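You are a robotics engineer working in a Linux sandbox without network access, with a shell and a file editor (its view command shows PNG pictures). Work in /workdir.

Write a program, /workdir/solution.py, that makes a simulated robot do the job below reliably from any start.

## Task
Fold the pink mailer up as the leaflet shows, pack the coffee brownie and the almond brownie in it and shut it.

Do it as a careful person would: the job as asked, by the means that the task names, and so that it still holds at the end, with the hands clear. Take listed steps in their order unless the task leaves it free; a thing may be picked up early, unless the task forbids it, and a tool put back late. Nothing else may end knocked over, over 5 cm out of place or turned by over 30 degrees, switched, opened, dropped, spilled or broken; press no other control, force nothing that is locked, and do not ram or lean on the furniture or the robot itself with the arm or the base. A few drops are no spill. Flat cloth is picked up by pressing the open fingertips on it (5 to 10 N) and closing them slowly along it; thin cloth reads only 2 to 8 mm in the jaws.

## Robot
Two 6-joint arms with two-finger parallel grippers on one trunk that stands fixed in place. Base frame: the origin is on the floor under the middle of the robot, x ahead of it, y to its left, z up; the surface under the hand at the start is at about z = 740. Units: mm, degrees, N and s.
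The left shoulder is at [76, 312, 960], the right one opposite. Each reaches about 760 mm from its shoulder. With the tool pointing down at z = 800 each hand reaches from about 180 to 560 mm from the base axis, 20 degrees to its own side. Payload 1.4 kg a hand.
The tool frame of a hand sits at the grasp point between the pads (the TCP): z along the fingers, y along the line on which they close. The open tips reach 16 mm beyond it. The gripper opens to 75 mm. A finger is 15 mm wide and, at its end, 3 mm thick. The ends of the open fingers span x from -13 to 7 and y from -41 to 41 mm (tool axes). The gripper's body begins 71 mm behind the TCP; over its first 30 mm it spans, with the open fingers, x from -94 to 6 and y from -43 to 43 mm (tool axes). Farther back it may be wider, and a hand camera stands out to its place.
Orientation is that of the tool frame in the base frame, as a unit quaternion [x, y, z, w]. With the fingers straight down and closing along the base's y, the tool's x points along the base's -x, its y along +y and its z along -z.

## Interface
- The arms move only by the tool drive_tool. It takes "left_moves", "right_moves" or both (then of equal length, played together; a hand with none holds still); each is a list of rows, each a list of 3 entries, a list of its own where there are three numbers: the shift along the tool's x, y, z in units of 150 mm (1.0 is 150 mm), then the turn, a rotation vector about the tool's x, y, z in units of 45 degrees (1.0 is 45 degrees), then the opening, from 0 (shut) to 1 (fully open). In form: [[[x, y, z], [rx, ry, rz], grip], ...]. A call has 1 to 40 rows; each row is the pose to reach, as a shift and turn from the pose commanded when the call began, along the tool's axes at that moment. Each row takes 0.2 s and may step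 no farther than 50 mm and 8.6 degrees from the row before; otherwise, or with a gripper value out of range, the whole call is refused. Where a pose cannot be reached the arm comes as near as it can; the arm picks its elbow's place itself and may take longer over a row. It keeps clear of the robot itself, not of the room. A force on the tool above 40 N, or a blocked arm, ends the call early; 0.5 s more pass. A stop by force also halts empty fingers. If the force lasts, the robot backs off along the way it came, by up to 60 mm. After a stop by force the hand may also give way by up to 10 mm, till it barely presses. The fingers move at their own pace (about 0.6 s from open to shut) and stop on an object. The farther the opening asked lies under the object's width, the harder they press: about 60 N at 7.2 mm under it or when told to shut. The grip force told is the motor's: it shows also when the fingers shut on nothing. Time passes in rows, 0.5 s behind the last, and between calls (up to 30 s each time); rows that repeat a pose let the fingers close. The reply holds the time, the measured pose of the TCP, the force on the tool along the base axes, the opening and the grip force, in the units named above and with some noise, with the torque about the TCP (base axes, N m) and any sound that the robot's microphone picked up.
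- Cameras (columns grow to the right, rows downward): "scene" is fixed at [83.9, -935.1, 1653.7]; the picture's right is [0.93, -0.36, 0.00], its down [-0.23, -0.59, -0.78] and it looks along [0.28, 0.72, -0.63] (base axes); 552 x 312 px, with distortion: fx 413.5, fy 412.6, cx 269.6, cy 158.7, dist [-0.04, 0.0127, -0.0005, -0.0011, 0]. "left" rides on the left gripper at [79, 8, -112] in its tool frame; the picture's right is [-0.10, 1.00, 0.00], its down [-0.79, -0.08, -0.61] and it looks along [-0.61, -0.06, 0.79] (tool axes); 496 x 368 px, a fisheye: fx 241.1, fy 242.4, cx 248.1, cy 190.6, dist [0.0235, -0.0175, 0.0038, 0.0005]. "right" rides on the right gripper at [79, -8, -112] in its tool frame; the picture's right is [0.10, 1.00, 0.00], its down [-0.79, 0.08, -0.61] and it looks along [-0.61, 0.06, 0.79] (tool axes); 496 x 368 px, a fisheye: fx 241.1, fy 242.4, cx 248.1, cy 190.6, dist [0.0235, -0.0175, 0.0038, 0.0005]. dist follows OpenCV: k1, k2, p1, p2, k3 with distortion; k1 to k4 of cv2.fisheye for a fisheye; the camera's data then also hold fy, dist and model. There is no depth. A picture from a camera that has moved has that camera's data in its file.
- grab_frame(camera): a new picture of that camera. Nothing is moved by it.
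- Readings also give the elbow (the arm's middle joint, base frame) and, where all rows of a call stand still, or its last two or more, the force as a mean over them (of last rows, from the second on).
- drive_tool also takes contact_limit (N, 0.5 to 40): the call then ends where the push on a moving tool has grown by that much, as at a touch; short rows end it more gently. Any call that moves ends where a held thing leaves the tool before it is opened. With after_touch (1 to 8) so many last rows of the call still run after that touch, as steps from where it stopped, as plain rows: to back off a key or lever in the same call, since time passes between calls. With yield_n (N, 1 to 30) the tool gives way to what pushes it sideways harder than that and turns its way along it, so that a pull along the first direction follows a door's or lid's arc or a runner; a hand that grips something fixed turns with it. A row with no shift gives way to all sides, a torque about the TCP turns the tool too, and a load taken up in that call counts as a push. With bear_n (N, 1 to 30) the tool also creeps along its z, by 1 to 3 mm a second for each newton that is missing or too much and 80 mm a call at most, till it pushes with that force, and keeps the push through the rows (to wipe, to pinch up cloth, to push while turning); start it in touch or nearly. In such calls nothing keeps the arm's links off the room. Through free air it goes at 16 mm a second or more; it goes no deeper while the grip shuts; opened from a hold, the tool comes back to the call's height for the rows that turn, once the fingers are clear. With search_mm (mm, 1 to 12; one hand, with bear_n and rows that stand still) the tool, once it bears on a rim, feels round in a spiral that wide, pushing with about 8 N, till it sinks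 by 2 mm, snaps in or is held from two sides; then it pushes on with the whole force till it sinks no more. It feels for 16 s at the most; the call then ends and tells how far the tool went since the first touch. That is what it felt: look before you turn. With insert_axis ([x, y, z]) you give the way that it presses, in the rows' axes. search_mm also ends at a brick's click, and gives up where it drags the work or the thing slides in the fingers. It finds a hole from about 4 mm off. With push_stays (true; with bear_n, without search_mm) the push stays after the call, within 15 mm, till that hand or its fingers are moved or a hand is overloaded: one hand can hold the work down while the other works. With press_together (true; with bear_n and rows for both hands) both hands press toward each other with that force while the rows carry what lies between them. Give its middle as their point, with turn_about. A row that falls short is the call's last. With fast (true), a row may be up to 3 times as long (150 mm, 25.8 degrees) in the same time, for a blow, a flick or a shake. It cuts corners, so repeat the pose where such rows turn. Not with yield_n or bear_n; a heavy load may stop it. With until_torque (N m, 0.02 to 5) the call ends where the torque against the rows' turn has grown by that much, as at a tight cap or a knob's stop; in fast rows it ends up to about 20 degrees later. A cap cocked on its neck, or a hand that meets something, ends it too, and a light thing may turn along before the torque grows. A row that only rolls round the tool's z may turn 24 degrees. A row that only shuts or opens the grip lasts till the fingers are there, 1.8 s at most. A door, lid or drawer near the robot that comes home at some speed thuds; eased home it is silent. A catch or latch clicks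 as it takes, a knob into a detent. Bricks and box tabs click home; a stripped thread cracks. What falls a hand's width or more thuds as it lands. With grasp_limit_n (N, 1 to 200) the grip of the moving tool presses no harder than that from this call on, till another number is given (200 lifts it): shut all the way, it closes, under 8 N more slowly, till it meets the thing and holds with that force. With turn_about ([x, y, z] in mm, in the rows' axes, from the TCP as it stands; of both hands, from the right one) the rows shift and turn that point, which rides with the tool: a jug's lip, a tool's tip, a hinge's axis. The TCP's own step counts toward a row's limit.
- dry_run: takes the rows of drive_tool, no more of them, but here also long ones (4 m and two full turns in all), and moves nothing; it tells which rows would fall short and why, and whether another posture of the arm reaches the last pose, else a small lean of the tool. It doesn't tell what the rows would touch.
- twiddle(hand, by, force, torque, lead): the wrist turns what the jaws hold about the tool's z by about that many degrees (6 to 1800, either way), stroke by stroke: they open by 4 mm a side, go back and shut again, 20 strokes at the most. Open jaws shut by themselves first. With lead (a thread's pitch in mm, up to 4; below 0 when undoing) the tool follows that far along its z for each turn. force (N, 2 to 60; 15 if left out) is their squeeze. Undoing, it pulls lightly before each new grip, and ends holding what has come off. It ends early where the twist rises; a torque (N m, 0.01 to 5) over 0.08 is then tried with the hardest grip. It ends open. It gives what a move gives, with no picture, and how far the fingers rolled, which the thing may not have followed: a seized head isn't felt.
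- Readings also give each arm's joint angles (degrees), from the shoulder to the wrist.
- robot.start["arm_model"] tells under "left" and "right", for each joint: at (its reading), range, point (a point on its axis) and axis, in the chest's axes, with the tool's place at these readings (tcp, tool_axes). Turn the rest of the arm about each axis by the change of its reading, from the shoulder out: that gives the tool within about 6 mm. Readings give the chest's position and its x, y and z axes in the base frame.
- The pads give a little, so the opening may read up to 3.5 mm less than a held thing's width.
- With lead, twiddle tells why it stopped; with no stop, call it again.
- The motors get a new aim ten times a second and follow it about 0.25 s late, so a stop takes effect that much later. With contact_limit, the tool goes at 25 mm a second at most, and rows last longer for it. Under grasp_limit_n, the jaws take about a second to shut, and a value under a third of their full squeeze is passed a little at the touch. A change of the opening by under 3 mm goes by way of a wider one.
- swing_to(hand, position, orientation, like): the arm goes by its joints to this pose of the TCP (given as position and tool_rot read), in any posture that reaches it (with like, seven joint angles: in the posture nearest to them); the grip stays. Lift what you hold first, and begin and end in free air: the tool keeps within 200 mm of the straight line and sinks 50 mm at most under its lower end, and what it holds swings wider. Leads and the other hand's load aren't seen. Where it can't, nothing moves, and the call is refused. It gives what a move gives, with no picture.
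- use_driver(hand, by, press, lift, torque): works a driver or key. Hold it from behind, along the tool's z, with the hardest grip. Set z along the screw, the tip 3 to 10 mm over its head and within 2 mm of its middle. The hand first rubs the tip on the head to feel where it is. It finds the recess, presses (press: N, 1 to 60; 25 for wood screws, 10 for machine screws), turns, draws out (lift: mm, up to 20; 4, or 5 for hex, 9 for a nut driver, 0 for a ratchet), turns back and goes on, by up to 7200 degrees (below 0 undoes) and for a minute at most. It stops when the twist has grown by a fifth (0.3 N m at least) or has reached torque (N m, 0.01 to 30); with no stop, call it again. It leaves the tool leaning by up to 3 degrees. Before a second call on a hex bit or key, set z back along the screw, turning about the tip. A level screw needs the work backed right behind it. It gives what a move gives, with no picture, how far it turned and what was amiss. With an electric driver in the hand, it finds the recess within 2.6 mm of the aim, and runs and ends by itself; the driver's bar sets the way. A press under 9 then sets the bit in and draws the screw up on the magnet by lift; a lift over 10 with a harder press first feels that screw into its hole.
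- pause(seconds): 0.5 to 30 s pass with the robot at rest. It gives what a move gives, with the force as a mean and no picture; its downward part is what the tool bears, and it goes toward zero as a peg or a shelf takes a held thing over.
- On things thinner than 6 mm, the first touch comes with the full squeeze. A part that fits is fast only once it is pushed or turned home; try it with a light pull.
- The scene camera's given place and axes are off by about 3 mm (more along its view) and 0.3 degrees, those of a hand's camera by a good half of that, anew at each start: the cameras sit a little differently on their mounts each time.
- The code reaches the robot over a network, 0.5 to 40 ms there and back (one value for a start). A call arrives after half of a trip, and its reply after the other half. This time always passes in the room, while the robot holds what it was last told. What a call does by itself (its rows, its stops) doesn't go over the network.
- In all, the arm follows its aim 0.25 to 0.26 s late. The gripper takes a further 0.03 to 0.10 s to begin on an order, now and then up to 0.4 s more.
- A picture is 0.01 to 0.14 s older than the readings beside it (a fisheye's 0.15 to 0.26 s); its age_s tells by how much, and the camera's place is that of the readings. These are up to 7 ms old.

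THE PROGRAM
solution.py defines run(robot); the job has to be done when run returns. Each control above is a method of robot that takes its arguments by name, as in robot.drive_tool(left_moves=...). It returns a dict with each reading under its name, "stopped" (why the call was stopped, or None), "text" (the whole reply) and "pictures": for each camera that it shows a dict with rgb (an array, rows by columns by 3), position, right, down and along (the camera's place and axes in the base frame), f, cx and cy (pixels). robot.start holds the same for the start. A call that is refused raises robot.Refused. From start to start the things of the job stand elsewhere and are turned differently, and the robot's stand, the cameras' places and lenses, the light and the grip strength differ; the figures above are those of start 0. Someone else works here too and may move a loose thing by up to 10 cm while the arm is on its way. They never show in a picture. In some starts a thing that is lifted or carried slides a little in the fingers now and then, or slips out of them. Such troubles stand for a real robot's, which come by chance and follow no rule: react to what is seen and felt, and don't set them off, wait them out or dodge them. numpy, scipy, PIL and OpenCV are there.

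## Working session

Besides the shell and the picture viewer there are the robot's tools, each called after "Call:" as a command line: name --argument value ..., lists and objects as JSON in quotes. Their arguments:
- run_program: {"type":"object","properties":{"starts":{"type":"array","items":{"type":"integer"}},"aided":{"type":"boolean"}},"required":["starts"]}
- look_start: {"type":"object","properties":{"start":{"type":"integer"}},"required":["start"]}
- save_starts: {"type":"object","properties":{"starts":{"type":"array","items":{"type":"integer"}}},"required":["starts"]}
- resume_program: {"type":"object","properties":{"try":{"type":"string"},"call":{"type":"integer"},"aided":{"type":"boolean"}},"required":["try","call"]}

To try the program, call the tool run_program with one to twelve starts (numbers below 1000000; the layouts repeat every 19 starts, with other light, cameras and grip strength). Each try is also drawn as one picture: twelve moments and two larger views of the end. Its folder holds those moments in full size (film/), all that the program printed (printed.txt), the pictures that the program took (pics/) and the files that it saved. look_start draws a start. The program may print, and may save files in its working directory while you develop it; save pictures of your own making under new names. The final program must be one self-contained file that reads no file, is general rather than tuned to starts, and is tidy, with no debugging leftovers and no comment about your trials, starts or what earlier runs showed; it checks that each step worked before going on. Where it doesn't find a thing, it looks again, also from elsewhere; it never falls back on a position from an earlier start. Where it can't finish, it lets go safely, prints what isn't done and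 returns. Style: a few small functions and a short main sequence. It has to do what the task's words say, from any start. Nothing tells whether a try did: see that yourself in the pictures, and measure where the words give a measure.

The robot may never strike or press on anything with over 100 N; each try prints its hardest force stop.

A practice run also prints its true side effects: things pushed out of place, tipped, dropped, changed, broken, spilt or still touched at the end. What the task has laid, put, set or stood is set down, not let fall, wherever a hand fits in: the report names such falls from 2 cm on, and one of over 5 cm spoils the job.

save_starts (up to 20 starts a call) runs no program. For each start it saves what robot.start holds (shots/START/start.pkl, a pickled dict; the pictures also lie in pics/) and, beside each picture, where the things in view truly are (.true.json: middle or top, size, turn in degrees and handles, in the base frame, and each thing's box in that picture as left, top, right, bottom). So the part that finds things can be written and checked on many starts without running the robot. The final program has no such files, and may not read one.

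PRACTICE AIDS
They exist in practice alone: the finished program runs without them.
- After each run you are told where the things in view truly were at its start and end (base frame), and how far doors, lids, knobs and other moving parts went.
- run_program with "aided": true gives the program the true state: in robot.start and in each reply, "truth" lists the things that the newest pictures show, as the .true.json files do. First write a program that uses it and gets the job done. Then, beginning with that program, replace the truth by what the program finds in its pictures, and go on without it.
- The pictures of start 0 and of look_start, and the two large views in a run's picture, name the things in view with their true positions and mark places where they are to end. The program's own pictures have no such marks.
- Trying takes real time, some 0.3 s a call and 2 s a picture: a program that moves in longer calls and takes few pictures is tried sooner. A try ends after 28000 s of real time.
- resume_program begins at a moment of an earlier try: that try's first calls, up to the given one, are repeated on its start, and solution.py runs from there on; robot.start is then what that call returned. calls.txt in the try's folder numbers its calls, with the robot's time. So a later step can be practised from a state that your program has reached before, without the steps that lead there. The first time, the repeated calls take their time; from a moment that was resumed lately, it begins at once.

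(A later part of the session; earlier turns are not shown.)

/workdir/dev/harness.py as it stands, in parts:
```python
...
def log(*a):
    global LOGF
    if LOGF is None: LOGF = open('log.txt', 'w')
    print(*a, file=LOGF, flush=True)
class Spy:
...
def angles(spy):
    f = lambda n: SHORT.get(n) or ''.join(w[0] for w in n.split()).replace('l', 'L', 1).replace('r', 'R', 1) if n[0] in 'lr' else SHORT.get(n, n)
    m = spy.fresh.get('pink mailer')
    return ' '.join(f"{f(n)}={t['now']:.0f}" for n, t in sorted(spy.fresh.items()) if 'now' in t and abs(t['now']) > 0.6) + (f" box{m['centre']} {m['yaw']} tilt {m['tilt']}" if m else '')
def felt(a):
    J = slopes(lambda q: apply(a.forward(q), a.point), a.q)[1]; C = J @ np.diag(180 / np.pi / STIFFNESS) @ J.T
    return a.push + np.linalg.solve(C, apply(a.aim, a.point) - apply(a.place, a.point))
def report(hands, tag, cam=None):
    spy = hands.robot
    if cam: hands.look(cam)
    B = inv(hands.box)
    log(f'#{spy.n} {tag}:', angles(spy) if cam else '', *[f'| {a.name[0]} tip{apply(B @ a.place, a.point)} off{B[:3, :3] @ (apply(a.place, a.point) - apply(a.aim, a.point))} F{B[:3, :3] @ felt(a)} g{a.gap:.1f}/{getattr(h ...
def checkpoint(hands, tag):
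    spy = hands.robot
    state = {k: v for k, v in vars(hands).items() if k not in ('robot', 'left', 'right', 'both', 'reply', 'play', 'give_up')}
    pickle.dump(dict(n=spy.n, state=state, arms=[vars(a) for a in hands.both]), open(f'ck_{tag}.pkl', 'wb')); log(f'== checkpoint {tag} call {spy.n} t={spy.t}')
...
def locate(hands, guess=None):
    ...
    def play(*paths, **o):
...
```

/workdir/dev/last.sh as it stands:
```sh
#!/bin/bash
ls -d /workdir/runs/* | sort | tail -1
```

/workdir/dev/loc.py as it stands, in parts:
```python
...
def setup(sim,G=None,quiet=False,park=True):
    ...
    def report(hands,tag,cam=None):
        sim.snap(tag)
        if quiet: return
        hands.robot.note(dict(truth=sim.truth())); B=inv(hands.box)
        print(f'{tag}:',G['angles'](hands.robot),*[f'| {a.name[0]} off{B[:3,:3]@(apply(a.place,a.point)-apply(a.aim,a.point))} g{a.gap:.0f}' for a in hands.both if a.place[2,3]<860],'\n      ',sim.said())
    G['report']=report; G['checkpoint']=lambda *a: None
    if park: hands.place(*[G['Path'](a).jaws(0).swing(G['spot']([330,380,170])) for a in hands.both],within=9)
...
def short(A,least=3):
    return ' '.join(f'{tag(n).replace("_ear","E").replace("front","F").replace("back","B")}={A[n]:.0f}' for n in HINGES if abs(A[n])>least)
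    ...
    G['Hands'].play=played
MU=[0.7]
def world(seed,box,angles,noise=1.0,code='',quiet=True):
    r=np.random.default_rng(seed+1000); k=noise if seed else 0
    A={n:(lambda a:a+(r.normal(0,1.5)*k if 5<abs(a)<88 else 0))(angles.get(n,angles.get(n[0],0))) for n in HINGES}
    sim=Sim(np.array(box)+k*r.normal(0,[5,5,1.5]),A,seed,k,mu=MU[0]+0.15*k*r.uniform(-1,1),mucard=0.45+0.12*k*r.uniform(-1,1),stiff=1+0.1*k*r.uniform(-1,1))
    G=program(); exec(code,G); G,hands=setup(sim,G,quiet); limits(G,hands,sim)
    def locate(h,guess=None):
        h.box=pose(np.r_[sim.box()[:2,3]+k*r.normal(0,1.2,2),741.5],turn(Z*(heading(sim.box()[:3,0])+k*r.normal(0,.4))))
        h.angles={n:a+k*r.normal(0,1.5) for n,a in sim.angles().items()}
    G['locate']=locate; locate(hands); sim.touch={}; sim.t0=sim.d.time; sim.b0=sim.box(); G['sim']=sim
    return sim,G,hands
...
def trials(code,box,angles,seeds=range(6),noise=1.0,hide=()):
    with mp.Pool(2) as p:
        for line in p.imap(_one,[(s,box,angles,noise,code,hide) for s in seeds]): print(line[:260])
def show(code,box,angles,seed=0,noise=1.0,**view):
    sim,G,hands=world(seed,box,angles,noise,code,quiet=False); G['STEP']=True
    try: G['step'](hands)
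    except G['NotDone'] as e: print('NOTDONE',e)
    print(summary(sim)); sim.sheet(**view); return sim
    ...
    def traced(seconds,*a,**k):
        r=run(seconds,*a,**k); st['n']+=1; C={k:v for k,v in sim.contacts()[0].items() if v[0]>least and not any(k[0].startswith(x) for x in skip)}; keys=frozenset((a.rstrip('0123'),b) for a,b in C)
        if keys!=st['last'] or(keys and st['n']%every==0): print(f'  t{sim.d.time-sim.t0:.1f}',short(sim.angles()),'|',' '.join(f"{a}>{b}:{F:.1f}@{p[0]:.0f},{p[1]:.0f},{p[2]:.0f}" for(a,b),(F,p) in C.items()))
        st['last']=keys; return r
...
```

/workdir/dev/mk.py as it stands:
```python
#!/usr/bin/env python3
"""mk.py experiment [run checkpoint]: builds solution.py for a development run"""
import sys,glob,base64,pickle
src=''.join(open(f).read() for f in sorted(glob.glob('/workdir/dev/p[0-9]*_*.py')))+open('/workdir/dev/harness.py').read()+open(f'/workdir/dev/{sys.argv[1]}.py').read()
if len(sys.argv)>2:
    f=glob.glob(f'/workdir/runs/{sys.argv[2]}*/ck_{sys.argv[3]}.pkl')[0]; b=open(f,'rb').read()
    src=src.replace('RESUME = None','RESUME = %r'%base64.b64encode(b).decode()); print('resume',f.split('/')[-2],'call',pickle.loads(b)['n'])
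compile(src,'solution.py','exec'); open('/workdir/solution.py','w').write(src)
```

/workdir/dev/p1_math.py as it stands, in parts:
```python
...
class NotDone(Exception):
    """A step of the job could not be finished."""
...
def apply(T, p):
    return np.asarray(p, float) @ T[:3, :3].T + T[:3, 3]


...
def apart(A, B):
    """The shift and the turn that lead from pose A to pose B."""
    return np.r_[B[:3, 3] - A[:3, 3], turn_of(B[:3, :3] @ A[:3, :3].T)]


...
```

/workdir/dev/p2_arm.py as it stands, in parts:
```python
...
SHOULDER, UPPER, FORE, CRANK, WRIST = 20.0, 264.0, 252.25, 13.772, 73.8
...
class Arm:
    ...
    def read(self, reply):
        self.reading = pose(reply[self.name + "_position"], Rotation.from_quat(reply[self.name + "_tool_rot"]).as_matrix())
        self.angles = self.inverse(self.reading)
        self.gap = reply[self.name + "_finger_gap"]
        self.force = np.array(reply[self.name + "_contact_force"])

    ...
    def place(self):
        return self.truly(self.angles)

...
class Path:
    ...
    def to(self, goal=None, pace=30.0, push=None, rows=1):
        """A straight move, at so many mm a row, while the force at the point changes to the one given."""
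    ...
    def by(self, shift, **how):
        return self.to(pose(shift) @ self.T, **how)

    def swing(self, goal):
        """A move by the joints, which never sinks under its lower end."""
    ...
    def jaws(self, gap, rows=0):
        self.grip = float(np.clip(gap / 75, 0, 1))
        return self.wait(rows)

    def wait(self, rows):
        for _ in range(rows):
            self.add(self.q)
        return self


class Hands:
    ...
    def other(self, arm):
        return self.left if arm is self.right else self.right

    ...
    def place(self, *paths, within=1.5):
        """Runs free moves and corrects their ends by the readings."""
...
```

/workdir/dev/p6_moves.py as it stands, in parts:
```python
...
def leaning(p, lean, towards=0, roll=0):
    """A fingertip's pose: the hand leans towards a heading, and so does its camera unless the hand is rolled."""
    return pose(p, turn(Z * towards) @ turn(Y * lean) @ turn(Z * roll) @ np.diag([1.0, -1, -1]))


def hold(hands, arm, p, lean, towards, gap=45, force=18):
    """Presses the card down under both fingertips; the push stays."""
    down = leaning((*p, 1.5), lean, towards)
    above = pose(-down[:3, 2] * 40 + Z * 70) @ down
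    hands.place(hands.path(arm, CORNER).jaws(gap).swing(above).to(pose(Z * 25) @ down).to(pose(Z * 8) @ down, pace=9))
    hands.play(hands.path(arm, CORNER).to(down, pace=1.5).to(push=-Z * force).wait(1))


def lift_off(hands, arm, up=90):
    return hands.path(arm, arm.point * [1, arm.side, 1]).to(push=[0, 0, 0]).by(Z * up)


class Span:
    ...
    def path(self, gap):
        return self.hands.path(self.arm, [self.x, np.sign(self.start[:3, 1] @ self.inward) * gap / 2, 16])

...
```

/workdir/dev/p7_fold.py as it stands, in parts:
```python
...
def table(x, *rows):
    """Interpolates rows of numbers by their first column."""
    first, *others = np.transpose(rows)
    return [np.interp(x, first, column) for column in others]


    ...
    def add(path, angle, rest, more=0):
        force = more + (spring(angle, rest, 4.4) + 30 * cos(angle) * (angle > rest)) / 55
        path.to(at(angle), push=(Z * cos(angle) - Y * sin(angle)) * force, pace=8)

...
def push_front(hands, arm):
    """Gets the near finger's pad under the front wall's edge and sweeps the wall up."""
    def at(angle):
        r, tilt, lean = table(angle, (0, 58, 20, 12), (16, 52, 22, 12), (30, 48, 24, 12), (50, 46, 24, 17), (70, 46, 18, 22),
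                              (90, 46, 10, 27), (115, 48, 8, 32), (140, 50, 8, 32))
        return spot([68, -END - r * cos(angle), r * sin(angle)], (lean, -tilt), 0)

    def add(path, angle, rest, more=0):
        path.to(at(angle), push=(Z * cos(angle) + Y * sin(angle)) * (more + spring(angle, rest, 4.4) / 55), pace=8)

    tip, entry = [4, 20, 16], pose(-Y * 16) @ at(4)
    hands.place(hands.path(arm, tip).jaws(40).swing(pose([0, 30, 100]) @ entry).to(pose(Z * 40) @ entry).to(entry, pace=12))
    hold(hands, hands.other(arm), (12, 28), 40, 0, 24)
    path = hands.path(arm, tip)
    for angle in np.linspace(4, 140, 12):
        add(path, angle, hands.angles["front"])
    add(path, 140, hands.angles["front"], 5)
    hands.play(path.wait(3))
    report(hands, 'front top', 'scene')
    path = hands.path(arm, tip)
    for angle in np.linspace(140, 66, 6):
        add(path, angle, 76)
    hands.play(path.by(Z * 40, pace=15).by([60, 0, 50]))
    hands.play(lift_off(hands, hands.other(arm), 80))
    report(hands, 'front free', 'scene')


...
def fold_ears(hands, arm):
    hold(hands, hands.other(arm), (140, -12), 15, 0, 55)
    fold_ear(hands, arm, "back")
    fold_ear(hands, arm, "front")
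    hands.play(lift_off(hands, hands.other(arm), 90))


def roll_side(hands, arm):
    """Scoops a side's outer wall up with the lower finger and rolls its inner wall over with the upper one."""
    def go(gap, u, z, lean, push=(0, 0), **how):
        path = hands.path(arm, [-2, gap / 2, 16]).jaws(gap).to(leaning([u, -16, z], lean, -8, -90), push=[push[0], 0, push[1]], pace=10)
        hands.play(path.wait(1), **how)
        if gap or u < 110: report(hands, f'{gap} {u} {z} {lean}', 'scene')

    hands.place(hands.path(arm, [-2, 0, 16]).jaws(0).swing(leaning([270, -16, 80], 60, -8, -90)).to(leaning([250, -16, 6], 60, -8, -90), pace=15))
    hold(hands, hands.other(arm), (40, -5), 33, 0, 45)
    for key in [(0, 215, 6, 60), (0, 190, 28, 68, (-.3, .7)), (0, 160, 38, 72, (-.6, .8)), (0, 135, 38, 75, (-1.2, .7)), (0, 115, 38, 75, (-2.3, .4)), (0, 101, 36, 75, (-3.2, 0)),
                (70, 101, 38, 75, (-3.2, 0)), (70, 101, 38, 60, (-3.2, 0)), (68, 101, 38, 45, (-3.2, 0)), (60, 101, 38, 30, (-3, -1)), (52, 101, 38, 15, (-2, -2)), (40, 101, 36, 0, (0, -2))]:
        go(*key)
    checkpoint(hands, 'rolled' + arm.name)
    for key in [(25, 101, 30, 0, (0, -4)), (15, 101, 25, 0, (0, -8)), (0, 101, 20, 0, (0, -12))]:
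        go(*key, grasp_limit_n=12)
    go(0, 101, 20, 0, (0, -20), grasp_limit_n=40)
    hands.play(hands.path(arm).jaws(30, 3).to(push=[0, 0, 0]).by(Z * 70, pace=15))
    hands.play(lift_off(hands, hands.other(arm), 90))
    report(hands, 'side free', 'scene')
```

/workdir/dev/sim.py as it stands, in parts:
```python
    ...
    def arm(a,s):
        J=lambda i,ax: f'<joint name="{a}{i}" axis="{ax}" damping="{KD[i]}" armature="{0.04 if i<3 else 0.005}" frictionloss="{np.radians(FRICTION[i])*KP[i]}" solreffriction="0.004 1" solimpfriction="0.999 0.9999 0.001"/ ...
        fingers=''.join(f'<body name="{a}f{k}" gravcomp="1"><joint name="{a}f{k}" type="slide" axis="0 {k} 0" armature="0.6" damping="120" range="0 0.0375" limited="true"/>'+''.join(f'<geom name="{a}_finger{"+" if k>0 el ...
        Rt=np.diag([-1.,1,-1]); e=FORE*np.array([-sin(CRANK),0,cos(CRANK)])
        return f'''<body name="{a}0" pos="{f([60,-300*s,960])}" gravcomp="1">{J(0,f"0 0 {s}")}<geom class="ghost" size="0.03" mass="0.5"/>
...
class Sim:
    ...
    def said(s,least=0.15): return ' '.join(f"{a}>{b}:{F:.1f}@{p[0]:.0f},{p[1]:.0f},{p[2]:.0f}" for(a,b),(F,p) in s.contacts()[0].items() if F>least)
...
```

```bash
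cd /workdir && python3 - <<'E'
s=open('dev/p7_fold.py').read()
s=s.replace("""table(angle, (0, 58, 20, 12), (16, 52, 22, 12), (30, 48, 24, 12), (50, 46, 24, 17), (70, 46, 18, 22),
                              (90, 46, 10, 27), (115, 48, 8, 32), (140, 50, 8, 32))""","""table(angle, (0, 59, 22, 12), (16, 54, 25, 12), (30, 52, 27, 12), (50, 50, 26, 17), (70, 48, 18, 22),
                              (90, 48, 10, 27), (115, 49, 8, 32), (140, 50, 8, 32))""")
s=s.replace("""        add(path, angle, hands.angles["front"])
""","""        add(path, angle, hands.angles["front"], *table(angle, (4, 0), (16, 1.3), (45, 1.8), (70, 0.6), (90, 0)))
""")
open('dev/p7_fold.py','w').write(s)
E
cat > /tmp/a3.py <<'E'
import sys; sys.path.insert(0,'/workdir/dev')
from loc import *
code='''
def step(hands): push_front(hands,hands.right)
'''
trials(code,(436,-2,-90),{'back':70,'inner':16,'front':15},range(4),hide=('l_finger>floor',))
code='''
def step(hands): roll_side(hands,hands.right)
'''
show(code,(436,-2,-90),{'back':58,'inner':16,'front':68,'front ear':85,'back ear':80},eye=(150,-520,330),at=(70,0,45),size=(300,220))
E
python3 /tmp/a3.py | cut -c1-220
```

```text
0: F=74 B=68 Rinner=16 Linner=16 | moved 0,1,0   t28  | r_finger>front:10
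1: F=74 B=68 Rinner=14 Linner=18 | moved 0,1,0   t28  | r_finger>front:11
2: F=74 B=66 Rinner=18 Linner=16 | moved 1,1,0   t28  | r_finger>front:11
3: F=73 B=68 Rinner=13 Linner=15 | moved 1,1,0   t29  | r_finger>front:10
0 101 36 75: B=56 F=67 Lbe=80 Lfe=85 Liw=16 Rbe=91 Rfe=92 Riw=10 Row=91 Rwt=2 box[436.0, -2.0, 741.0] -90.0 tilt 0 | l off[-0.5  0.2 -0. ] g45 | r off[-0.9 -3.3  9.7] g-1 
       l_finger+0>floor:11.4@-41,19,1 l_finger-0>floor:11.8@-40,-29,1 Rfront_ear>Rrim:0.9@95,-60,66 Rback_ear>Rrim:0.7@95,60,69 r_finger+0>Router:5.2@99,-25,48
70 101 38 75: B=56 F=67 Lbe=80 Lfe=85 Liw=16 Rbe=86 Rfe=87 Riw=11 Row=84 Rwt=8 box[436.0, -2.0, 741.0] -89.9 tilt 0 | l off[-0.8  0.2 -0. ] g45 | r off[ 1.6 -3.1 49.2] g69 
       r_finger-3>table:20.3@206,28,-1 l_finger+0>floor:11.3@-41,19,1 l_finger-0>floor:9.9@-40,-29,1 Rfront_ear>Router:0.3@100,-9,26 Rback_ear>Router:0.4@101,16,36 r_finger+0>Rinner:1.1@102,-25,87
70 101 38 60: B=56 F=67 Lbe=80 Lfe=85 Liw=16 Rbe=94 Rfe=94 Riw=18 Row=91 Rwt=19 box[436.0, -2.0, 741.0] -89.9 tilt 0 | l off[-0.8  0.3 -0. ] g45 | r off[-9.1 -0.1 38.1] g70 
       l_finger+0>floor:10.5@-41,19,1 l_finger-0>floor:10.3@-41,-29,1 Rfront_ear>Rrim:0.7@94,-54,68 Rback_ear>Rinner:0.6@92,39,71 r_finger+0>Rinner:5.9@91,-23,76
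68 101 38 45: B=56 F=67 Lbe=80 Lfe=85 Liw=16 Rbe=104 Rfe=107 Riw=18 Row=96 Rwt=20 box[437.0, -2.0, 741.0] -89.8 tilt 0 | l off[-0.8  0.3 -0. ] g45 | r off[-15.3   0.3  35.9] g68 
       l_finger+0>floor:10.1@-41,19,1 l_finger-0>floor:11.2@-41,-29,1 Rfront_ear>Rrim:0.8@88,-60,66 Rback_ear>Rinner:1.0@87,59,68 r_finger+0>Rinner:6.5@85,-23,74
60 101 38 30: B=56 F=67 Lbe=80 Lfe=85 Liw=16 Rbe=113 Rfe=119 Riw=19 Row=102 Rwt=22 box[437.0, -2.0, 741.0] -89.7 tilt 0 | l off[-0.8  0.3 -0. ] g45 | r off[-21.1   0.8  33.3] g60 
       l_finger+0>floor:9.9@-41,19,1 l_finger-0>floor:11.1@-41,-29,1 Rfront_ear>Rrim:1.1@81,-60,66 Rback_ear>Rinner:1.2@80,59,67 r_finger+0>Rinner:7.9@79,-22,72
52 101 38 15: B=56 F=67 Lbe=80 Lfe=85 Liw=16 Rbe=118 Rfe=124 Riw=25 Row=103 Rwt=25 box[437.0, -2.0, 741.0] -89.6 tilt 0 | l off[-0.8  0.3 -0. ] g45 | r off[-23.    1.2  31.6] g52 
       l_finger+0>floor:9.6@-41,18,1 l_finger-0>floor:10.9@-41,-30,1 Rfront_ear>Rinner:2.8@78,-59,66 Rback_ear>Rinner:2.6@76,59,67 r_finger+0>Rinner:10.1@74,-22,71
40 101 36 0: B=56 F=66 Lbe=80 Lfe=85 Liw=16 Rbe=116 Rfe=121 Riw=25 Row=101 Rwt=32 box[437.0, -2.0, 741.0] -89.5 tilt 0 | l off[-0.8  0.3 -0. ] g45 | r off[-20.9   1.7  34.2] g40 
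       l_finger+0>floor:9.0@-41,18,1 l_finger-0>floor:10.4@-41,-30,1 Rfront_ear>Rinner:3.8@79,-59,66 Rback_ear>Rinner:2.8@77,59,67 r_finger+0>Rinner:12.5@76,-22,71
25 101 30 0: B=56 F=66 Lbe=80 Lfe=85 Liw=16 Rbe=116 Rfe=121 Riw=27 Row=100 Rwt=36 box[438.0, -2.0, 741.0] -89.4 tilt 0 | l off[-0.8  0.3 -0. ] g45 | r off[-20.    1.9  39.6] g25 
       l_finger+0>floor:8.8@-41,18,1 l_finger-0>floor:10.5@-41,-30,1 Rfront_ear>Rinner:7.0@79,-59,66 Rback_ear>Rinner:5.2@77,59,67 r_finger+0>Rinner:17.5@77,-22,70
15 101 25 0: B=59 F=70 Lbe=80 Lfe=85 Liw=16 Lid=-1 Rbe=126 Rfe=134 Riw=27 Row=104 Rwt=38 box[438.0, -3.0, 741.0] -89.3 tilt 0 | l off[-0.8  0.3 -0. ] g45 | r off[-25.3   2.1  42.3] g15 
       l_finger+0>floor:8.4@-41,18,1 l_finger-0>floor:10.1@-42,-30,1 Rfront_ear>Rinner:9.2@73,-59,65 Rback_ear>Rinner:6.9@71,59,65 r_finger+0>Rinner:22.1@71,-22,68
0 101 20 0: B=61 F=73 Lbe=80 Lfe=85 Liw=16 Lid=-1 Rbe=132 Rfe=143 Riw=26 Row=109 Rwt=33 box[438.0, -2.0, 741.0] -89.4 tilt 0 | l off[-0.8  0.3 -0. ] g45 | r off[-30.    2.   45.9] g-1 
       l_finger+0>floor:8.3@-41,18,1 l_finger-0>floor:9.7@-41,-30,1 Rfront_ear>Router:22.7@95,-61,4 Rfront_ear>Rinner:25.9@69,-59,63 Rback_ear>Rinner:2.5@67,59,64 r_finger+0>Rinner:22.5@67,-22,66 r_finger-0>Rinner:4.9@69
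0 101 20 0: B=38 F=44 Lbe=80 Lfe=85 Liw=16 Low=1 Lid=-5 Rbe=146 Rfe=150 Riw=8 Row=134 Rwt=66 box[438.0, -2.0, 741.0] -89.3 tilt 0 | l off[-3.4  0.7 -0.1] g45 | r off[-55.4   2.1  25.1] g-2 
       Router>front:116.3@95,-61,2 Rfront_ear>Router:0.2@91,-61,5 Rfront_ear>Rinner:1.7@45,-59,40 Router>back:60.8@95,61,2 Rback_ear>Rinner:3.3@47,59,41 r_finger-0>Rrim:24.2@48,-11,45
side free: B=34 F=50 Lbe=80 Lfe=85 Liw=16 Low=2 Lid=-8 Rbe=81 Rfe=87 Riw=22 RLw=-1 Row=78 Rwt=41 box[438.0, -3.0, 741.0] -89.3 tilt 0 | l off[-0.6  5.   5.1] g45 | r off[-3.8  2.8  4.2] g30 
       Rfront_ear>Rinner:0.3@99,-46,73 Rback_ear>Rinner:0.2@106,59,67 r_finger+0>Rinner:0.8@77,-19,94
F=50 B=34 lid=-8 RFE=87 RBE=81 Router=78 Rrim=41 Rinner=22 LFE=85 LBE=80 Linner=16 | moved 1,2,1   t42  | l_finger>floor:23 r_finger>Rinner:23 r_finger>Rrim:27 r_finger>Router:6 r_finger>table:31
```

```bash
cd /workdir
python3 - <<'E'
s=open('/workdir/dev/p7_fold.py').read()
i=s.index('def roll_side')
s=s[:i]+'''def roll_side(hands, arm):
    """Scoops a side's outer wall up with the lower finger and rolls its inner wall over with the upper one."""
    def go(*keys, **how):
        for gap, u, z, lean, inward, down in keys:
            path = hands.path(arm, [-2, -gap / 2, 16]).jaws(gap).to(leaning([u, -16, z], lean, -8, -90), push=[-inward, 0, -down], pace=10)
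            hands.play(path.wait(1), **how)
            if gap or u < 110: report(hands, f'{gap} {u} {z} {lean}', 'scene')

    hands.place(hands.path(arm, [-2, 0, 16]).jaws(0).swing(leaning([270, -16, 80], 60, -8, -90)).to(leaning([250, -16, 6], 60, -8, -90), pace=15))
    hold(hands, hands.other(arm), (40, -5), 33, 0, 45)
    go((0, 215, 6, 60, 0, 0), (0, 190, 28, 68, .3, -.7), (0, 160, 40, 72, .6, -.8), (0, 135, 44, 75, 1.2, -.7), (0, 115, 46, 75, 2, -.4), (0, 102, 48, 75, 2.6, 0))
    go((32, 102, 50, 72, 2.4, 0), (32, 101, 52, 55, 2, 1), (32, 101, 53, 35, 1.2, 3), (32, 101, 52, 18, .5, 4.5), (32, 101, 48, 0, 0, 5))
    checkpoint(hands, 'rolled' + arm.name)
    go((24, 101, 42, 0, 0, 6), (18, 101, 36, 0, 0, 6), (12, 101, 28, 0, 0, 6), grasp_limit_n=12)
    go((0, 97, 24, 0, 0, 12), grasp_limit_n=12)
    go((0, 97, 24, 0, 0, 20), grasp_limit_n=40)
    hands.play(hands.path(arm).jaws(30, 3).to(push=[0, 0, 0]).by(Z * 70, pace=15))
    hands.play(lift_off(hands, hands.other(arm), 90))
    report(hands, 'side free', 'scene')
'''
open('/workdir/dev/p7_fold.py','w').write(s)
s=open('/workdir/dev/loc.py').read()
s=s.replace("MU=[0.7]","MU=[0.7,0.45]").replace("mucard=0.45+0.12*k","mucard=MU[1]+0.25*MU[1]*k")
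s=s.replace("""print(f'{tag}:',G['angles'](hands.robot),*[f'| {a.name[0]} off{B[:3,:3]@(apply(a.place,a.point)-apply(a.aim,a.point))} g{a.gap:.0f}' for a in hands.both if a.place[2,3]<860],'\\n      ',sim.said())""",
"""print(f'{tag}:',short(sim.angles()),*[f'| {a.name[0]} off{(B[:3,:3]@(apply(a.place,a.point)-apply(a.aim,a.point))).round().astype(int)} g{a.gap:.0f}' for a in hands.both if a.place[2,3]<860 and a.push[2]>-17],'||',' '.join(w for w in sim.said().split() if not(w[1]=='_' and '>floor' in w)))""")
open('/workdir/dev/loc.py','w').write(s)
E
cat > /tmp/a3.py <<'E'
import sys; sys.path.insert(0,'/workdir/dev')
from loc import *
code='''
def step(hands): roll_side(hands,hands.right)
'''
show(code,(436,-2,-90),{'back':70,'inner':16,'front':70,'front ear':85,'back ear':80},eye=(150,-520,330),at=(70,0,45),size=(300,220))
E
python3 /tmp/a3.py | sed 's/LFE=.. LBE=.. Linner=..//' | cut -c1-260
```

```text
0 102 48 75: F=70 B=67 RFE=90 RBE=90 Router=90 Rrim=3 Rinner=11  | r off[-1 -1  9] g-1 || Rfront_ear>Rrim:0.7@96,-51,68 Rback_ear>Rrim:0.8@96,54,68 r_finger+0>Router:3.5@100,-23,59
32 102 50 72: F=69 B=67 RFE=100 RBE=99 Router=94 Rrim=5 Rinner=10  | r off[  5  -2 -13] g32 || Rfront_ear>Router:1.1@93,-61,63 Rback_ear>Rrim:0.9@92,60,66 r_finger+0>Rrim:3.8@94,-22,70 r_finger+0>Rinner:1.9@94,-22,70
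32 101 52 55: F=69 B=67 RFE=97 RBE=97 Router=92 Rrim=20 Rinner=24  | r off[-1  2  4] g32 || Rfront_ear>Rrim:0.9@93,-60,65 Rback_ear>Rrim:1.1@92,54,68 r_finger+0>Rinner:2.6@81,-18,83
32 101 53 35: F=69 B=68 RFE=102 RBE=102 Router=94 Rrim=27 Rinner=39  | r off[0 1 5] g32 || Rfront_ear>Rrim:1.4@91,-60,65 Rback_ear>Rinner:6.0@89,54,68 r_finger+0>Rinner:4.6@74,-18,76
32 101 52 18: F=69 B=68 RFE=103 RBE=102 Router=94 Rrim=25 Rinner=58  | r off[2 0 9] g32 || Rfront_ear>Rrim:1.9@91,-60,65 Rfront_ear>Rinner:1.2@89,-52,67 Rback_ear>Rrim:3.3@90,60,66 Rback_ear>Rinner:31.5@89,54,68 r_finger+0>Rinner:8.0@72,-18,71
32 101 48 0: F=69 B=68 RFE=99 RBE=99 Router=93 Rrim=22 Rinner=68  | r off[ 5  1 21] g32 || Rfront_ear>Rrim:4.5@92,-60,65 Rfront_ear>Rinner:5.6@89,-52,67 Rback_ear>Rrim:10.0@92,60,66 Rback_ear>Rinner:37.3@89,54,68 r_finger+0>Rinner:12.9@75,-6,70
24 101 42 0: F=69 B=68 RFE=99 RBE=99 Router=93 Rrim=23 Rinner=69  | r off[-2  2 27] g24 || Rfront_ear>Rrim:6.2@92,-60,65 Rfront_ear>Rinner:9.8@88,-53,67 Rback_ear>Rrim:8.7@92,60,66 Rback_ear>Rinner:44.8@88,54,67 r_finger+0>Rinner:20.3@76,-6,69
18 101 36 0: F=69 B=68 RFE=99 RBE=99 Router=93 Rrim=23 Rinner=68  | r off[-7  3 33] g19 || Rfront_ear>Rinner:5.9@88,-53,67 Rback_ear>Rinner:19.5@88,54,67 r_finger-0>Rrim:14.3@94,-20,69 r_finger+0>Rinner:11.6@76,-12,69
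12 101 28 0: F=69 B=68 RFE=101 RBE=102 Router=94 Rrim=23 Rinner=67  | r off[-9  3 41] g16 || Rfront_ear>Rrim:0.8@91,-60,65 Rfront_ear>Rinner:14.3@88,-52,67 Rback_ear>Rinner:22.5@90,53,67 r_finger-0>Rrim:17.0@93,-20,69 r_finger+0>Rinner:14.5@78,-12,70
0 97 24 0: F=69 B=69 RFE=104 RBE=104 Router=95 Rrim=23 Rinner=67  | r off[-11   5  45] g13 || Rfront_ear>Rrim:2.9@90,-60,65 Rfront_ear>Rinner:10.8@88,-52,67 Rback_ear>Rinner:27.1@88,53,67 r_finger-0>Rrim:20.7@92,-20,69 r_finger+0>Rinner:14.6@79,-12,69
  #27 STOPPED stopped: the force on the tool passed its limit at 40 N
0 97 24 0: F=70 B=69 RFE=98 RBE=98 Router=92 Rrim=25 Rinner=46  | l off[0 0 0] g45 | r off[0 0 0] g-1 || Rfront_ear>Rrim:0.5@92,-51,67 Rback_ear>Rrim:0.6@92,52,68 r_finger+0>Rinner:4.6@86,-19,72
side free: F=70 B=69 RFE=85 RBE=80 Router=47 Rrim=9 Rinner=33  | l off[2 3 5] g45 || 
F=70 B=69 RFE=85 RBE=80 Router=47 Rrim=9 Rinner=33  | moved -4,2,0  STOP t39  | l_finger>floor:12 r_finger>Rinner:49 r_finger>Rrim:21 r_finger>Router:5
```

```bash
cd /workdir && cat > /tmp/a3.py <<'E'
import sys; sys.path.insert(0,'/workdir/dev')
from loc import *
code='''
def step(hands): roll_side(hands,hands.right)
'''
MU[1]=0.1
show(code,(436,-2,-90),{'back':70,'inner':16,'front':70,'front ear':85,'back ear':80},eye=(150,-520,330),at=(70,0,45),size=(300,220))
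MU[1]=0.45
show(code,(436,-2,-90),{'back':89,('inner',1):16,('inner',-1):90,('outer',-1):90,('rim',-1):90,'front':89,'front ear':85,'back ear':80,('front ear',-1):90,('back ear',-1):90},eye=(150,-520,330),at=(70,0,45),size=(300,220))
E
python3 /tmp/a3.py | sed 's/ LFE=.*Linner=..//' | cut -c1-200
```

```text
0 102 48 75: F=70 B=68 RFE=90 RBE=90 Router=90 Rrim=3 Rinner=11 | r off[-1 -1  9] g-1 || Rfront_ear>Rrim:0.7@96,-51,68 Rback_ear>Rrim:0.9@96,53,68 r_finger+0>Router:4.0@100,-23,59
32 102 50 72: F=69 B=68 RFE=100 RBE=99 Router=94 Rrim=6 Rinner=10 | r off[  5  -2 -13] g32 || Rfront_ear>Router:1.3@92,-61,63 Rback_ear>Rrim:0.8@92,60,66 r_finger+0>Rrim:3.7@94,-22,70 r_finger+0>Rinne
32 101 52 55: F=68 B=67 RFE=97 RBE=97 Router=92 Rrim=20 Rinner=24 | r off[-1  2  5] g32 || Rfront_ear>Rrim:0.7@92,-54,68 Rback_ear>Rrim:1.0@92,54,68 r_finger+0>Rinner:2.5@81,-18,83
32 101 53 35: F=68 B=67 RFE=105 RBE=105 Router=95 Rrim=27 Rinner=37 | r off[-2  1  5] g32 || Rfront_ear>Rinner:2.4@88,-54,68 Rback_ear>Rinner:3.0@88,54,68 r_finger+0>Rinner:4.4@73,-18,77
32 101 52 18: F=68 B=68 RFE=113 RBE=113 Router=97 Rrim=29 Rinner=47 | r off[-2  0  9] g32 || Rfront_ear>Rinner:7.8@83,-55,67 Rback_ear>Rinner:8.0@83,54,67 r_finger+0>Rinner:7.5@68,-18,72
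32 101 48 0: F=71 B=71 RFE=123 RBE=123 Router=101 Rrim=29 Rinner=50 | r off[-5  0 19] g32 || Rfront_ear>Rinner:13.5@78,-54,66 Rback_ear>Rinner:12.0@78,54,66 r_finger+0>Rinner:11.8@65,-6,68
24 101 42 0: F=72 B=73 RFE=125 RBE=124 Router=101 Rrim=28 Rinner=57 | r off[-13   2  23] g24 || Rfront_ear>Rinner:22.8@77,-53,65 Rback_ear>Rinner:18.5@77,52,65 r_finger+0>Rinner:18.1@65,-6,67
18 101 36 0: F=72 B=73 RFE=125 RBE=124 Router=101 Rrim=27 Rinner=58 | r off[-16   2  30] g20 || Rfront_ear>Rinner:9.9@77,-53,65 Rback_ear>Rinner:9.4@78,52,65 r_finger-0>Rrim:14.5@86,-20,66 r_finger+0>
12 101 28 0: F=73 B=73 RFE=125 RBE=124 Router=101 Rrim=27 Rinner=58 | r off[-18   3  38] g18 || Rfront_ear>Rinner:10.7@77,-53,65 Rback_ear>Rinner:9.8@78,52,65 r_finger-0>Rrim:16.5@85,-20,66 r_finger+0
0 97 24 0: F=74 B=74 RFE=128 RBE=128 Router=102 Rrim=27 Rinner=57 | r off[-20   4  42] g16 || Rfront_ear>Rrim:1.2@81,-60,63 Rfront_ear>Rinner:9.6@76,-52,65 Rback_ear>Router:0.5@86,61,48 Rback_ear>Rrim
0 97 24 0: F=73 B=74 RFE=140 RBE=140 Router=107 Rrim=35 Rinner=31 || Rfront_ear>Router:14.9@96,-61,4 Rfront_ear>Rinner:11.6@70,-57,64 Rback_ear>Router:18.9@96,61,4 Rback_ear>Rinner:12.5@70,57,64 r_fin
side free: F=50 B=38 lid=-4 RFE=85 RBE=81 Router=76 Rrim=36 Rinner=28 | l off[1 4 6] g45 | r off[0 3 4] g30 || Rback_ear>Rinner:0.2@105,59,71 r_finger+0>Rinner:0.5@77,-18,98
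F=50 B=38 lid=-4 RFE=85 RBE=81 Router=76 Rrim=36 Rinner=28 | moved 1,1,0   t42  | l_finger>floor:14 r_finger>Rinner:31 r_finger>Rrim:21 r_finger>Router:5
0 102 48 75: F=89 B=88 RFE=90 RBE=90 Router=90 Rrim=4 Rinner=11 | r off[8 0 7] g-1 || Rfront_ear>Router:2.9@96,-54,62 Lfront_ear>Louter:0.2@-97,-4,47 Lfront_ear>Lrim:7.8@-96,-60,62 Rback_ear>Router:3.
32 102 50 72: F=89 B=88 RFE=90 RBE=90 Router=90 Rrim=5 Rinner=12 | r off[ 14   2 -14] g32 || Rfront_ear>Router:3.0@96,-54,62 Lfront_ear>Lrim:7.7@-96,-60,62 Rback_ear>Router:3.4@96,55,62 Lback_ear>Lout
32 101 52 55: F=89 B=88 RFE=90 RBE=90 Router=90 Rrim=6 Rinner=12 | r off[ 24   4 -21] g32 || Rfront_ear>Router:2.8@96,-54,62 Lfront_ear>Lrim:7.7@-96,-60,62 Rback_ear>Router:3.2@96,54,62 Lback_ear>Lout
32 101 53 35: F=89 B=88 RFE=89 RBE=89 Router=90 Rrim=4 Rinner=11 | r off[ 30   6 -13] g32 || Rfront_ear>Router:0.4@97,-3,5 Lfront_ear>Louter:0.3@-97,-4,47 Lfront_ear>Lrim:7.8@-96,-60,62 r_finger+3>Rwi
32 101 52 18: F=89 B=88 RFE=90 RBE=90 Rwing=4 Router=90 Rinner=10 | r off[30 13 -3] g32 || Rfront_ear>Router:1.7@96,-49,61 Lfront_ear>Louter:0.3@-97,-4,47 Lfront_ear>Lrim:7.6@-96,-60,62 Rback_ear>Rout
32 101 48 0: F=89 B=88 lid=-5 RFE=90 RBE=90 Rwing=3 Router=90 Rrim=14 Rinner=13 | r off[33 12  9] g32 || Rfront_ear>Router:2.5@96,-61,62 Lfront_ear>Louter:0.2@-97,-4,47 Lfront_ear>Lrim:7.7@-96,-60,62 
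24 101 42 0: F=89 B=88 lid=-5 RFE=90 RBE=90 Rwing=3 Router=90 Rrim=22 Rinner=10 | r off[27 11  7] g24 || Rfront_ear>Router:1.8@96,-61,62 Lfront_ear>Louter:0.3@-97,-4,47 Lfront_ear>Lrim:7.7@-96,-60,62 
18 101 36 0: F=89 B=88 lid=-5 RFE=90 RBE=90 Rwing=3 Router=90 Rrim=21 Rinner=9 | r off[24 10  5] g18 || Rfront_ear>Router:1.9@96,-51,61 Lfront_ear>Louter:0.3@-97,-4,47 Lfront_ear>Lrim:7.7@-96,-60,62 R
12 101 28 0: F=89 B=88 lid=-5 RFE=90 RBE=90 Rwing=3 Router=90 Rrim=21 Rinner=9 | r off[21  8  6] g12 || Rfront_ear>Router:1.8@96,-50,61 Lfront_ear>Louter:0.3@-97,-4,47 Lfront_ear>Lrim:7.8@-96,-60,62 R
0 97 24 0: F=89 B=88 lid=-5 RFE=90 RBE=90 Rwing=3 Router=90 Rrim=26 Rinner=13 | r off[22  4 -7] g-1 || Rfront_ear>Router:1.4@96,-46,61 Lfront_ear>Louter:0.2@-97,-4,47 Lfront_ear>Lrim:7.6@-96,-60,62 Rb
0 97 24 0: F=89 B=88 lid=-5 RFE=90 RBE=90 Rwing=3 Router=90 Rrim=26 Rinner=13 || Rfront_ear>Router:1.7@96,-49,61 Lfront_ear>Louter:0.3@-97,-4,47 Lfront_ear>Lrim:7.7@-96,-60,62 Rback_ear>Router:2.5@96,
side free: F=89 B=88 lid=-5 RFE=86 RBE=85 Rwing=3 Router=50 Rrim=12 Rinner=16 | l off[0 4 5] g45 | r off[6 1 3] g30 || Lfront_ear>Louter:0.3@-97,-4,47 Lfront_ear>Lrim:7.7@-96,-60,62 Rback_ear>Router:0
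F=89 B=88 lid=-5 RFE=86 RBE=85 Rwing=3 Router=50 Rrim=12 Rinner=16 | moved -76,10,0 LOCK  t42  | l_finger>Linner:5 l_finger>floor:34 r_finger>Rinner:7 r_finger>Rrim:12 r_finger>Router:12 r_finger>Rwin
```

```bash
cd /workdir && cat > dev/e16.py <<'E'
STEP = 0
def need(ok):
    if not ok: raise NotDone('step failed')
def experiment(hands):
    L, R = hands.both; locate(hands)
    push_front(hands, R); locate(hands); need(hands.angles['front'] > 58)
    checkpoint(hands, 'front')
    fold_ears(hands, R); locate(hands); need(min(hands.angles['front ear', 1], hands.angles['back ear', 1]) > 65)
    checkpoint(hands, 'earsR')
    fold_ears(hands, L); locate(hands); need(min(hands.angles['front ear', -1], hands.angles['back ear', -1]) > 65)
    checkpoint(hands, 'ears')
    roll_side(hands, R); locate(hands)
    checkpoint(hands, 'sideR')
E
python3 - <<'E'
s=open('/workdir/dev/harness.py').read()
s=s.replace("""    return ' '.join(f"{f(n)}={t['now']:.0f}" for n, t in sorted(spy.fresh.items()) if 'now' in t and abs(t['now']) > 0.6) + (f" box{m['centre']} {m['yaw']} tilt {m['tilt']}" if m else '')""",
"""    now = {f(n): round(t['now']) for n, t in sorted(spy.fresh.items()) if 'now' in t}
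    if m: now['box'] = '%d,%d,%d,%d' % (*m['centre'][:2], m['yaw'], m['tilt'])
    old = vars(spy).setdefault('told', {}); new = {k: v for k, v in now.items() if (v != old.get(k) if k == 'box' else abs(v - old.get(k, 0)) > 1)}; old.update(new)
    return ' '.join(f'{k}={v}' for k, v in new.items())""")
s=s.replace("""*[f'| {a.name[0]} tip{apply(B @ a.place, a.point)} off{B[:3, :3] @ (apply(a.place, a.point) - apply(a.aim, a.point))} F{B[:3, :3] @ felt(a)} g{a.gap:.1f}/{getattr(hands, "reply", {}).get(a.name + "_grasp_force", 0):.0f}N' for a in hands.both if a.place[2, 3] < 915])""",
"""*[f'| {a.name[0]} tip{ints(apply(B @ a.place, a.point))} off{ints(B[:3, :3] @ (apply(a.place, a.point) - apply(a.aim, a.point)))} F{ints(B[:3, :3] @ felt(a))} g{a.gap:.0f}/{getattr(hands, "reply", {}).get(a.name + "_grasp_force", 0):.0f}N' for a in hands.both if a.place[2, 3] < 915 and (a.push[2] > -17 or np.linalg.norm(apart(a.place, a.aim)[:2]) > 5 or not hands.other(a).push.any())])
def ints(v): return '(' + ','.join(str(int(round(x))) for x in v) + ')'""")
open('/workdir/dev/harness.py','w').write(s)
E
python3 dev/mk.py e16 022 front0
```

```text
resume 022_start17 call 150
```

Call:
resume_program --try "022_start17" --call 150 --aided true

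```text
start 17: the program ran to its end; ended at 466 s after 86 calls; force stops 1, the hardest at 40 N; side effects: none; picture: runs/024_start17/film.png
truly, at the start (base frame, mm): pink mailer middle [384.0, -31.0, 741.0], turned -90.0 degrees; coffee brownie middle [540.0, 257.0, 750.0], turned 69.0 degrees; pink mailer inside top [388.0, -31.0, 743.0], turned -90.0 degrees; almond brownie middle [364.0, -406.0, 750.0], turned -140.0 degrees; pink mailer right front ear middle [293.0, -154.0, 741.0], turned to -0.0 degrees (shut 90.0, open 0.0); pink mailer right outer wall middle [385.0, -161.0, 741.0], turned to 0.0 degrees (shut 90.0, open 0.0); pink mailer right wall top middle [385.0, -196.0, 741.0], turned to 0.0 degrees (shut 90.0, open 0.0); pink mailer right inner wall middle [385.0, -231.0, 741.0], turned to 0.0 degrees (shut 90.0, open 0.0); pink mailer front wall middle [291.0, -32.0, 741.0], turned to 0.0 degrees (shut 90.0, open 0.0); pink mailer right back ear middle [476.0, -153.0, 741.0], turned to 0.0 degrees (shut 90.0, open 0.0); pink mailer back wall middle [477.0, -31.0, 741.0], turned to -0.0 degrees (shut 90.0, open 0.0); pink mailer left front ear middle [291.0, 90.0, 741.0], turned to -0.0 degrees (shut 90.0, open 0.0); pink mailer left outer wall middle [383.0, 99.0, 741.0], turned to 0.0 degrees (shut 90.0, open 0.0); pink mailer right lid wing middle [570.0, -141.0, 741.0], turned to 0.0 degrees (shut 90.0, open 0.0); pink mailer left inner wall middle [382.0, 168.0, 741.0], turned to 0.0 degrees (shut 90.0, open 0.0); pink mailer lid middle [568.0, -30.0, 741.0], turned to -0.0 degrees (shut 90.0, open 0.0)
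truly, at the end (base frame, mm): pink mailer middle [438.0, -3.0, 741.0], turned -89.0 degrees; coffee brownie middle [540.0, 257.0, 750.0], turned 69.0 degrees; pink mailer inside top [442.0, -3.0, 743.0], turned -89.0 degrees; almond brownie middle [364.0, -406.0, 750.0], turned -140.0 degrees; pink mailer right inner wall middle [440.0, -98.0, 824.0], turned to 30.0 degrees (shut 90.0, open 0.0); pink mailer right wall top middle [440.0, -125.0, 803.0], turned to 46.3 degrees (shut 90.0, open 0.0); pink mailer right front ear middle [386.0, -99.0, 782.0], turned to 90.3 degrees (shut 90.0, open 0.0); pink mailer right outer wall middle [440.0, -114.0, 771.0], turned to 66.9 degrees (shut 90.0, open 0.0); pink mailer left front ear middle [382.0, 90.0, 782.0], turned to 90.9 degrees (shut 90.0, open 0.0); pink mailer right back ear middle [495.0, -97.0, 782.0], turned to 89.1 degrees (shut 90.0, open 0.0); pink mailer left back ear middle [491.0, 98.0, 782.0], turned to 79.9 degrees (shut 90.0, open 0.0); pink mailer front wall middle [360.0, -5.0, 768.0], turned to 58.7 degrees (shut 90.0, open 0.0); pink mailer back wall middle [516.0, -1.0, 768.0], turned to 56.6 degrees (shut 90.0, open 0.0); pink mailer left outer wall middle [435.0, 127.0, 742.0], turned to 0.1 degrees (shut 90.0, open 0.0); pink mailer lid middle [576.0, 0.0, 837.0], turned to -10.8 degrees (shut 90.0, open 0.0); pink mailer right lid wing middle [578.0, -110.0, 838.0], turned to 1.1 degrees (shut 90.0, open 0.0)
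truly, parts that move: pink mailer right front ear turns from 90 (shut) to 0 (open) degrees: -0 at the start, -11.5 to 168 on the way, 90.3 at the end; pink mailer right outer wall turns from 90 (shut) to 0 (open) degrees: 0 at the start, -0.1 to 115 on the way, 66.9 at the end; pink mailer right wall top turns from 90 (shut) to 0 (open) degrees: 0 at the start, 0 to 79.4 on the way, 46.3 at the end; pink mailer right inner wall turns from 90 (shut) to 0 (open) degrees: 0 at the start, 0 to 54.9 on the way, 30 at the end; pink mailer front wall turns from 90 (shut) to 0 (open) degrees: 0 at the start, 0 to 140.4 on the way, 58.7 at the end; pink mailer right back ear turns from 90 (shut) to 0 (open) degrees: 0 at the start, 0 to 157.2 on the way, 89.1 at the end; pink mailer back wall turns from 90 (shut) to 0 (open) degrees: -0 at the start, -0 to 68.8 on the way, 56.6 at the end; pink mailer left front ear turns from 90 (shut) to 0 (open) degrees: -0 at the start, -11.5 to 172 on the way, 90.9 at the end
```

```bash
cd /workdir && cat > dev/log.sh <<'E'
#!/bin/bash
grep -v "^ *\(File\|~\|\^\|try:\|if not ok\|Traceback\)" $(/workdir/dev/last.sh)/log.txt | cut -c1-${1:-230}
E
chmod +x dev/log.sh; dev/log.sh
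```

```text
  located 435.8 -2.2 -89.5 B=69 F=15 Liw=16 Lid=-11 Riw=16 box=436,-2,-90,0
  #152 STOPPED stopped in row 18 (right hand): the force on the tool passed its limit at 40 N (the readings are from after th
#157 front top: F=140 Lfe=-12 Rfe=-12 box=437,-3,-89,0 | r tip(67,-24,30) off(0,0,-2) F(0,6,-7) g41/3N
#160 front free: F=75 Lfe=-1 Rfe=-1 | l tip(-8,34,85) off(3,6,3) F(0,-1,0) g24/0N | r tip(129,-80,137) off(1,2,4) F(-1,1,-2) g40/0N
  located 436.8 -3.0 -88.9 
== checkpoint front call 161 t=333.3
#169 back ear top: B=59 Rbe=153 | r tip(55,54,34) off(0,4,7) F(-3,5,-5) g0/0N
#171 back ear free: Rbe=80 | l tip(-141,-13,1) off(-1,-1,0) F(0,0,-18) g55/0N | r tip(182,35,61) off(3,0,0) F(-1,0,-1) g0/0N
#176 front ear top: F=65 Rfe=168 | r tip(54,-56,26) off(-1,-8,2) F(-1,-1,-1) g0/0N
#178 front ear free: Rfe=88 | l tip(-141,-13,1) off(-1,-1,0) F(0,0,-18) g55/0N | r tip(183,-30,60) off(4,3,1) F(-2,0,-1) g0/0N
  located 437.1 -3.0 -88.9 
== checkpoint earsR call 180 t=375.1
#188 back ear top: B=54 Lbe=154 | l tip(-50,58,34) off(4,4,7) F(1,2,-3) g0/33N
#190 back ear free: Lbe=80 | l tip(-180,44,63) off(-1,4,-2) F(0,-1,1) g0/33N | r tip(140,-15,0) off(0,-3,-1) F(0,0,-18) g55/0N
#195 front ear top: B=57 Lfe=172 Rfe=90 | l tip(-53,-60,29) off(2,-8,3) F(1,-1,-2) g0/34N
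#197 front ear free: Lfe=91 | l tip(-181,-40,59) off(-1,-2,-4) F(0,0,1) g0/34N | r tip(140,-15,0) off(1,-3,-1) F(0,0,-18) g55/0N
  located 437.1 -2.7 -88.9 Rfe=88
== checkpoint ears call 199 t=419.0
#212 0 102 48 75: Rbe=93 Rfe=94 Riw=20 Row=92 | r tip(100,-19,54) off(-2,-3,6) F(-2,1,-1) g0/30N
#214 32 102 50 72: Rbe=95 Rfe=96 Riw=22 Rwt=3 | r tip(99,-20,54) off(-3,-4,4) F(-2,1,-1) g32/0N
#216 32 101 52 55: Rbe=105 Rfe=107 Riw=27 Row=98 Rwt=5 | r tip(95,-19,58) off(-6,-3,6) F(-1,0,-2) g32/0N
#218 32 101 53 35: F=63 Rbe=110 Rfe=118 Riw=38 Row=101 Rwt=11 | r tip(95,-20,59) off(-6,-4,6) F(0,1,-5) g32/1N
#220 32 101 52 18: Rbe=120 Rfe=128 Riw=45 Row=104 Rwt=27 | r tip(92,-21,57) off(-9,-5,4) F(1,1,-6) g32/1N
#222 32 101 48 0: B=59 Rbe=122 Rfe=132 Riw=51 Rwt=25 | r tip(91,-21,64) off(-9,-5,16) F(1,1,-11) g32/0N
== checkpoint rolledright call 222 t=452.9
#224 24 101 42 0: F=61 Riw=54 | r tip(84,-20,63) off(-15,-3,21) F(2,1,-14) g24/1N
#226 18 101 36 0:  | r tip(81,-19,63) off(-20,-4,27) F(3,1,-16) g22/10N
#228 12 101 28 0:  | r tip(79,-19,62) off(-22,-4,34) F(3,1,-19) g20/9N
#230 0 97 24 0: Rbe=125 Row=106 | r tip(74,-20,61) off(-23,-4,37) F(3,1,-26) g18/8N
#232 0 97 24 0: B=56 F=57 Rbe=157 Rfe=158 Riw=23 Row=115 Rwt=79 box=438,-3,-89,0 | r tip(69,-21,49) off(-27,-6,25) F(4,2,-29) g0/46N
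#235 side free: F=59 Rbe=89 Rfe=90 Riw=30 Row=67 Rwt=46 | l tip(-39,-4,92) off(0,1,1) F(0,0,0) g45/0N | r tip(102,-18,96) off(5,0,2) F(-1,0,-1) g30/0N
  located 437.6 -3.0 -88.9 
== checkpoint sideR call 236 t=466.3
wall 336 sim 466.3
```

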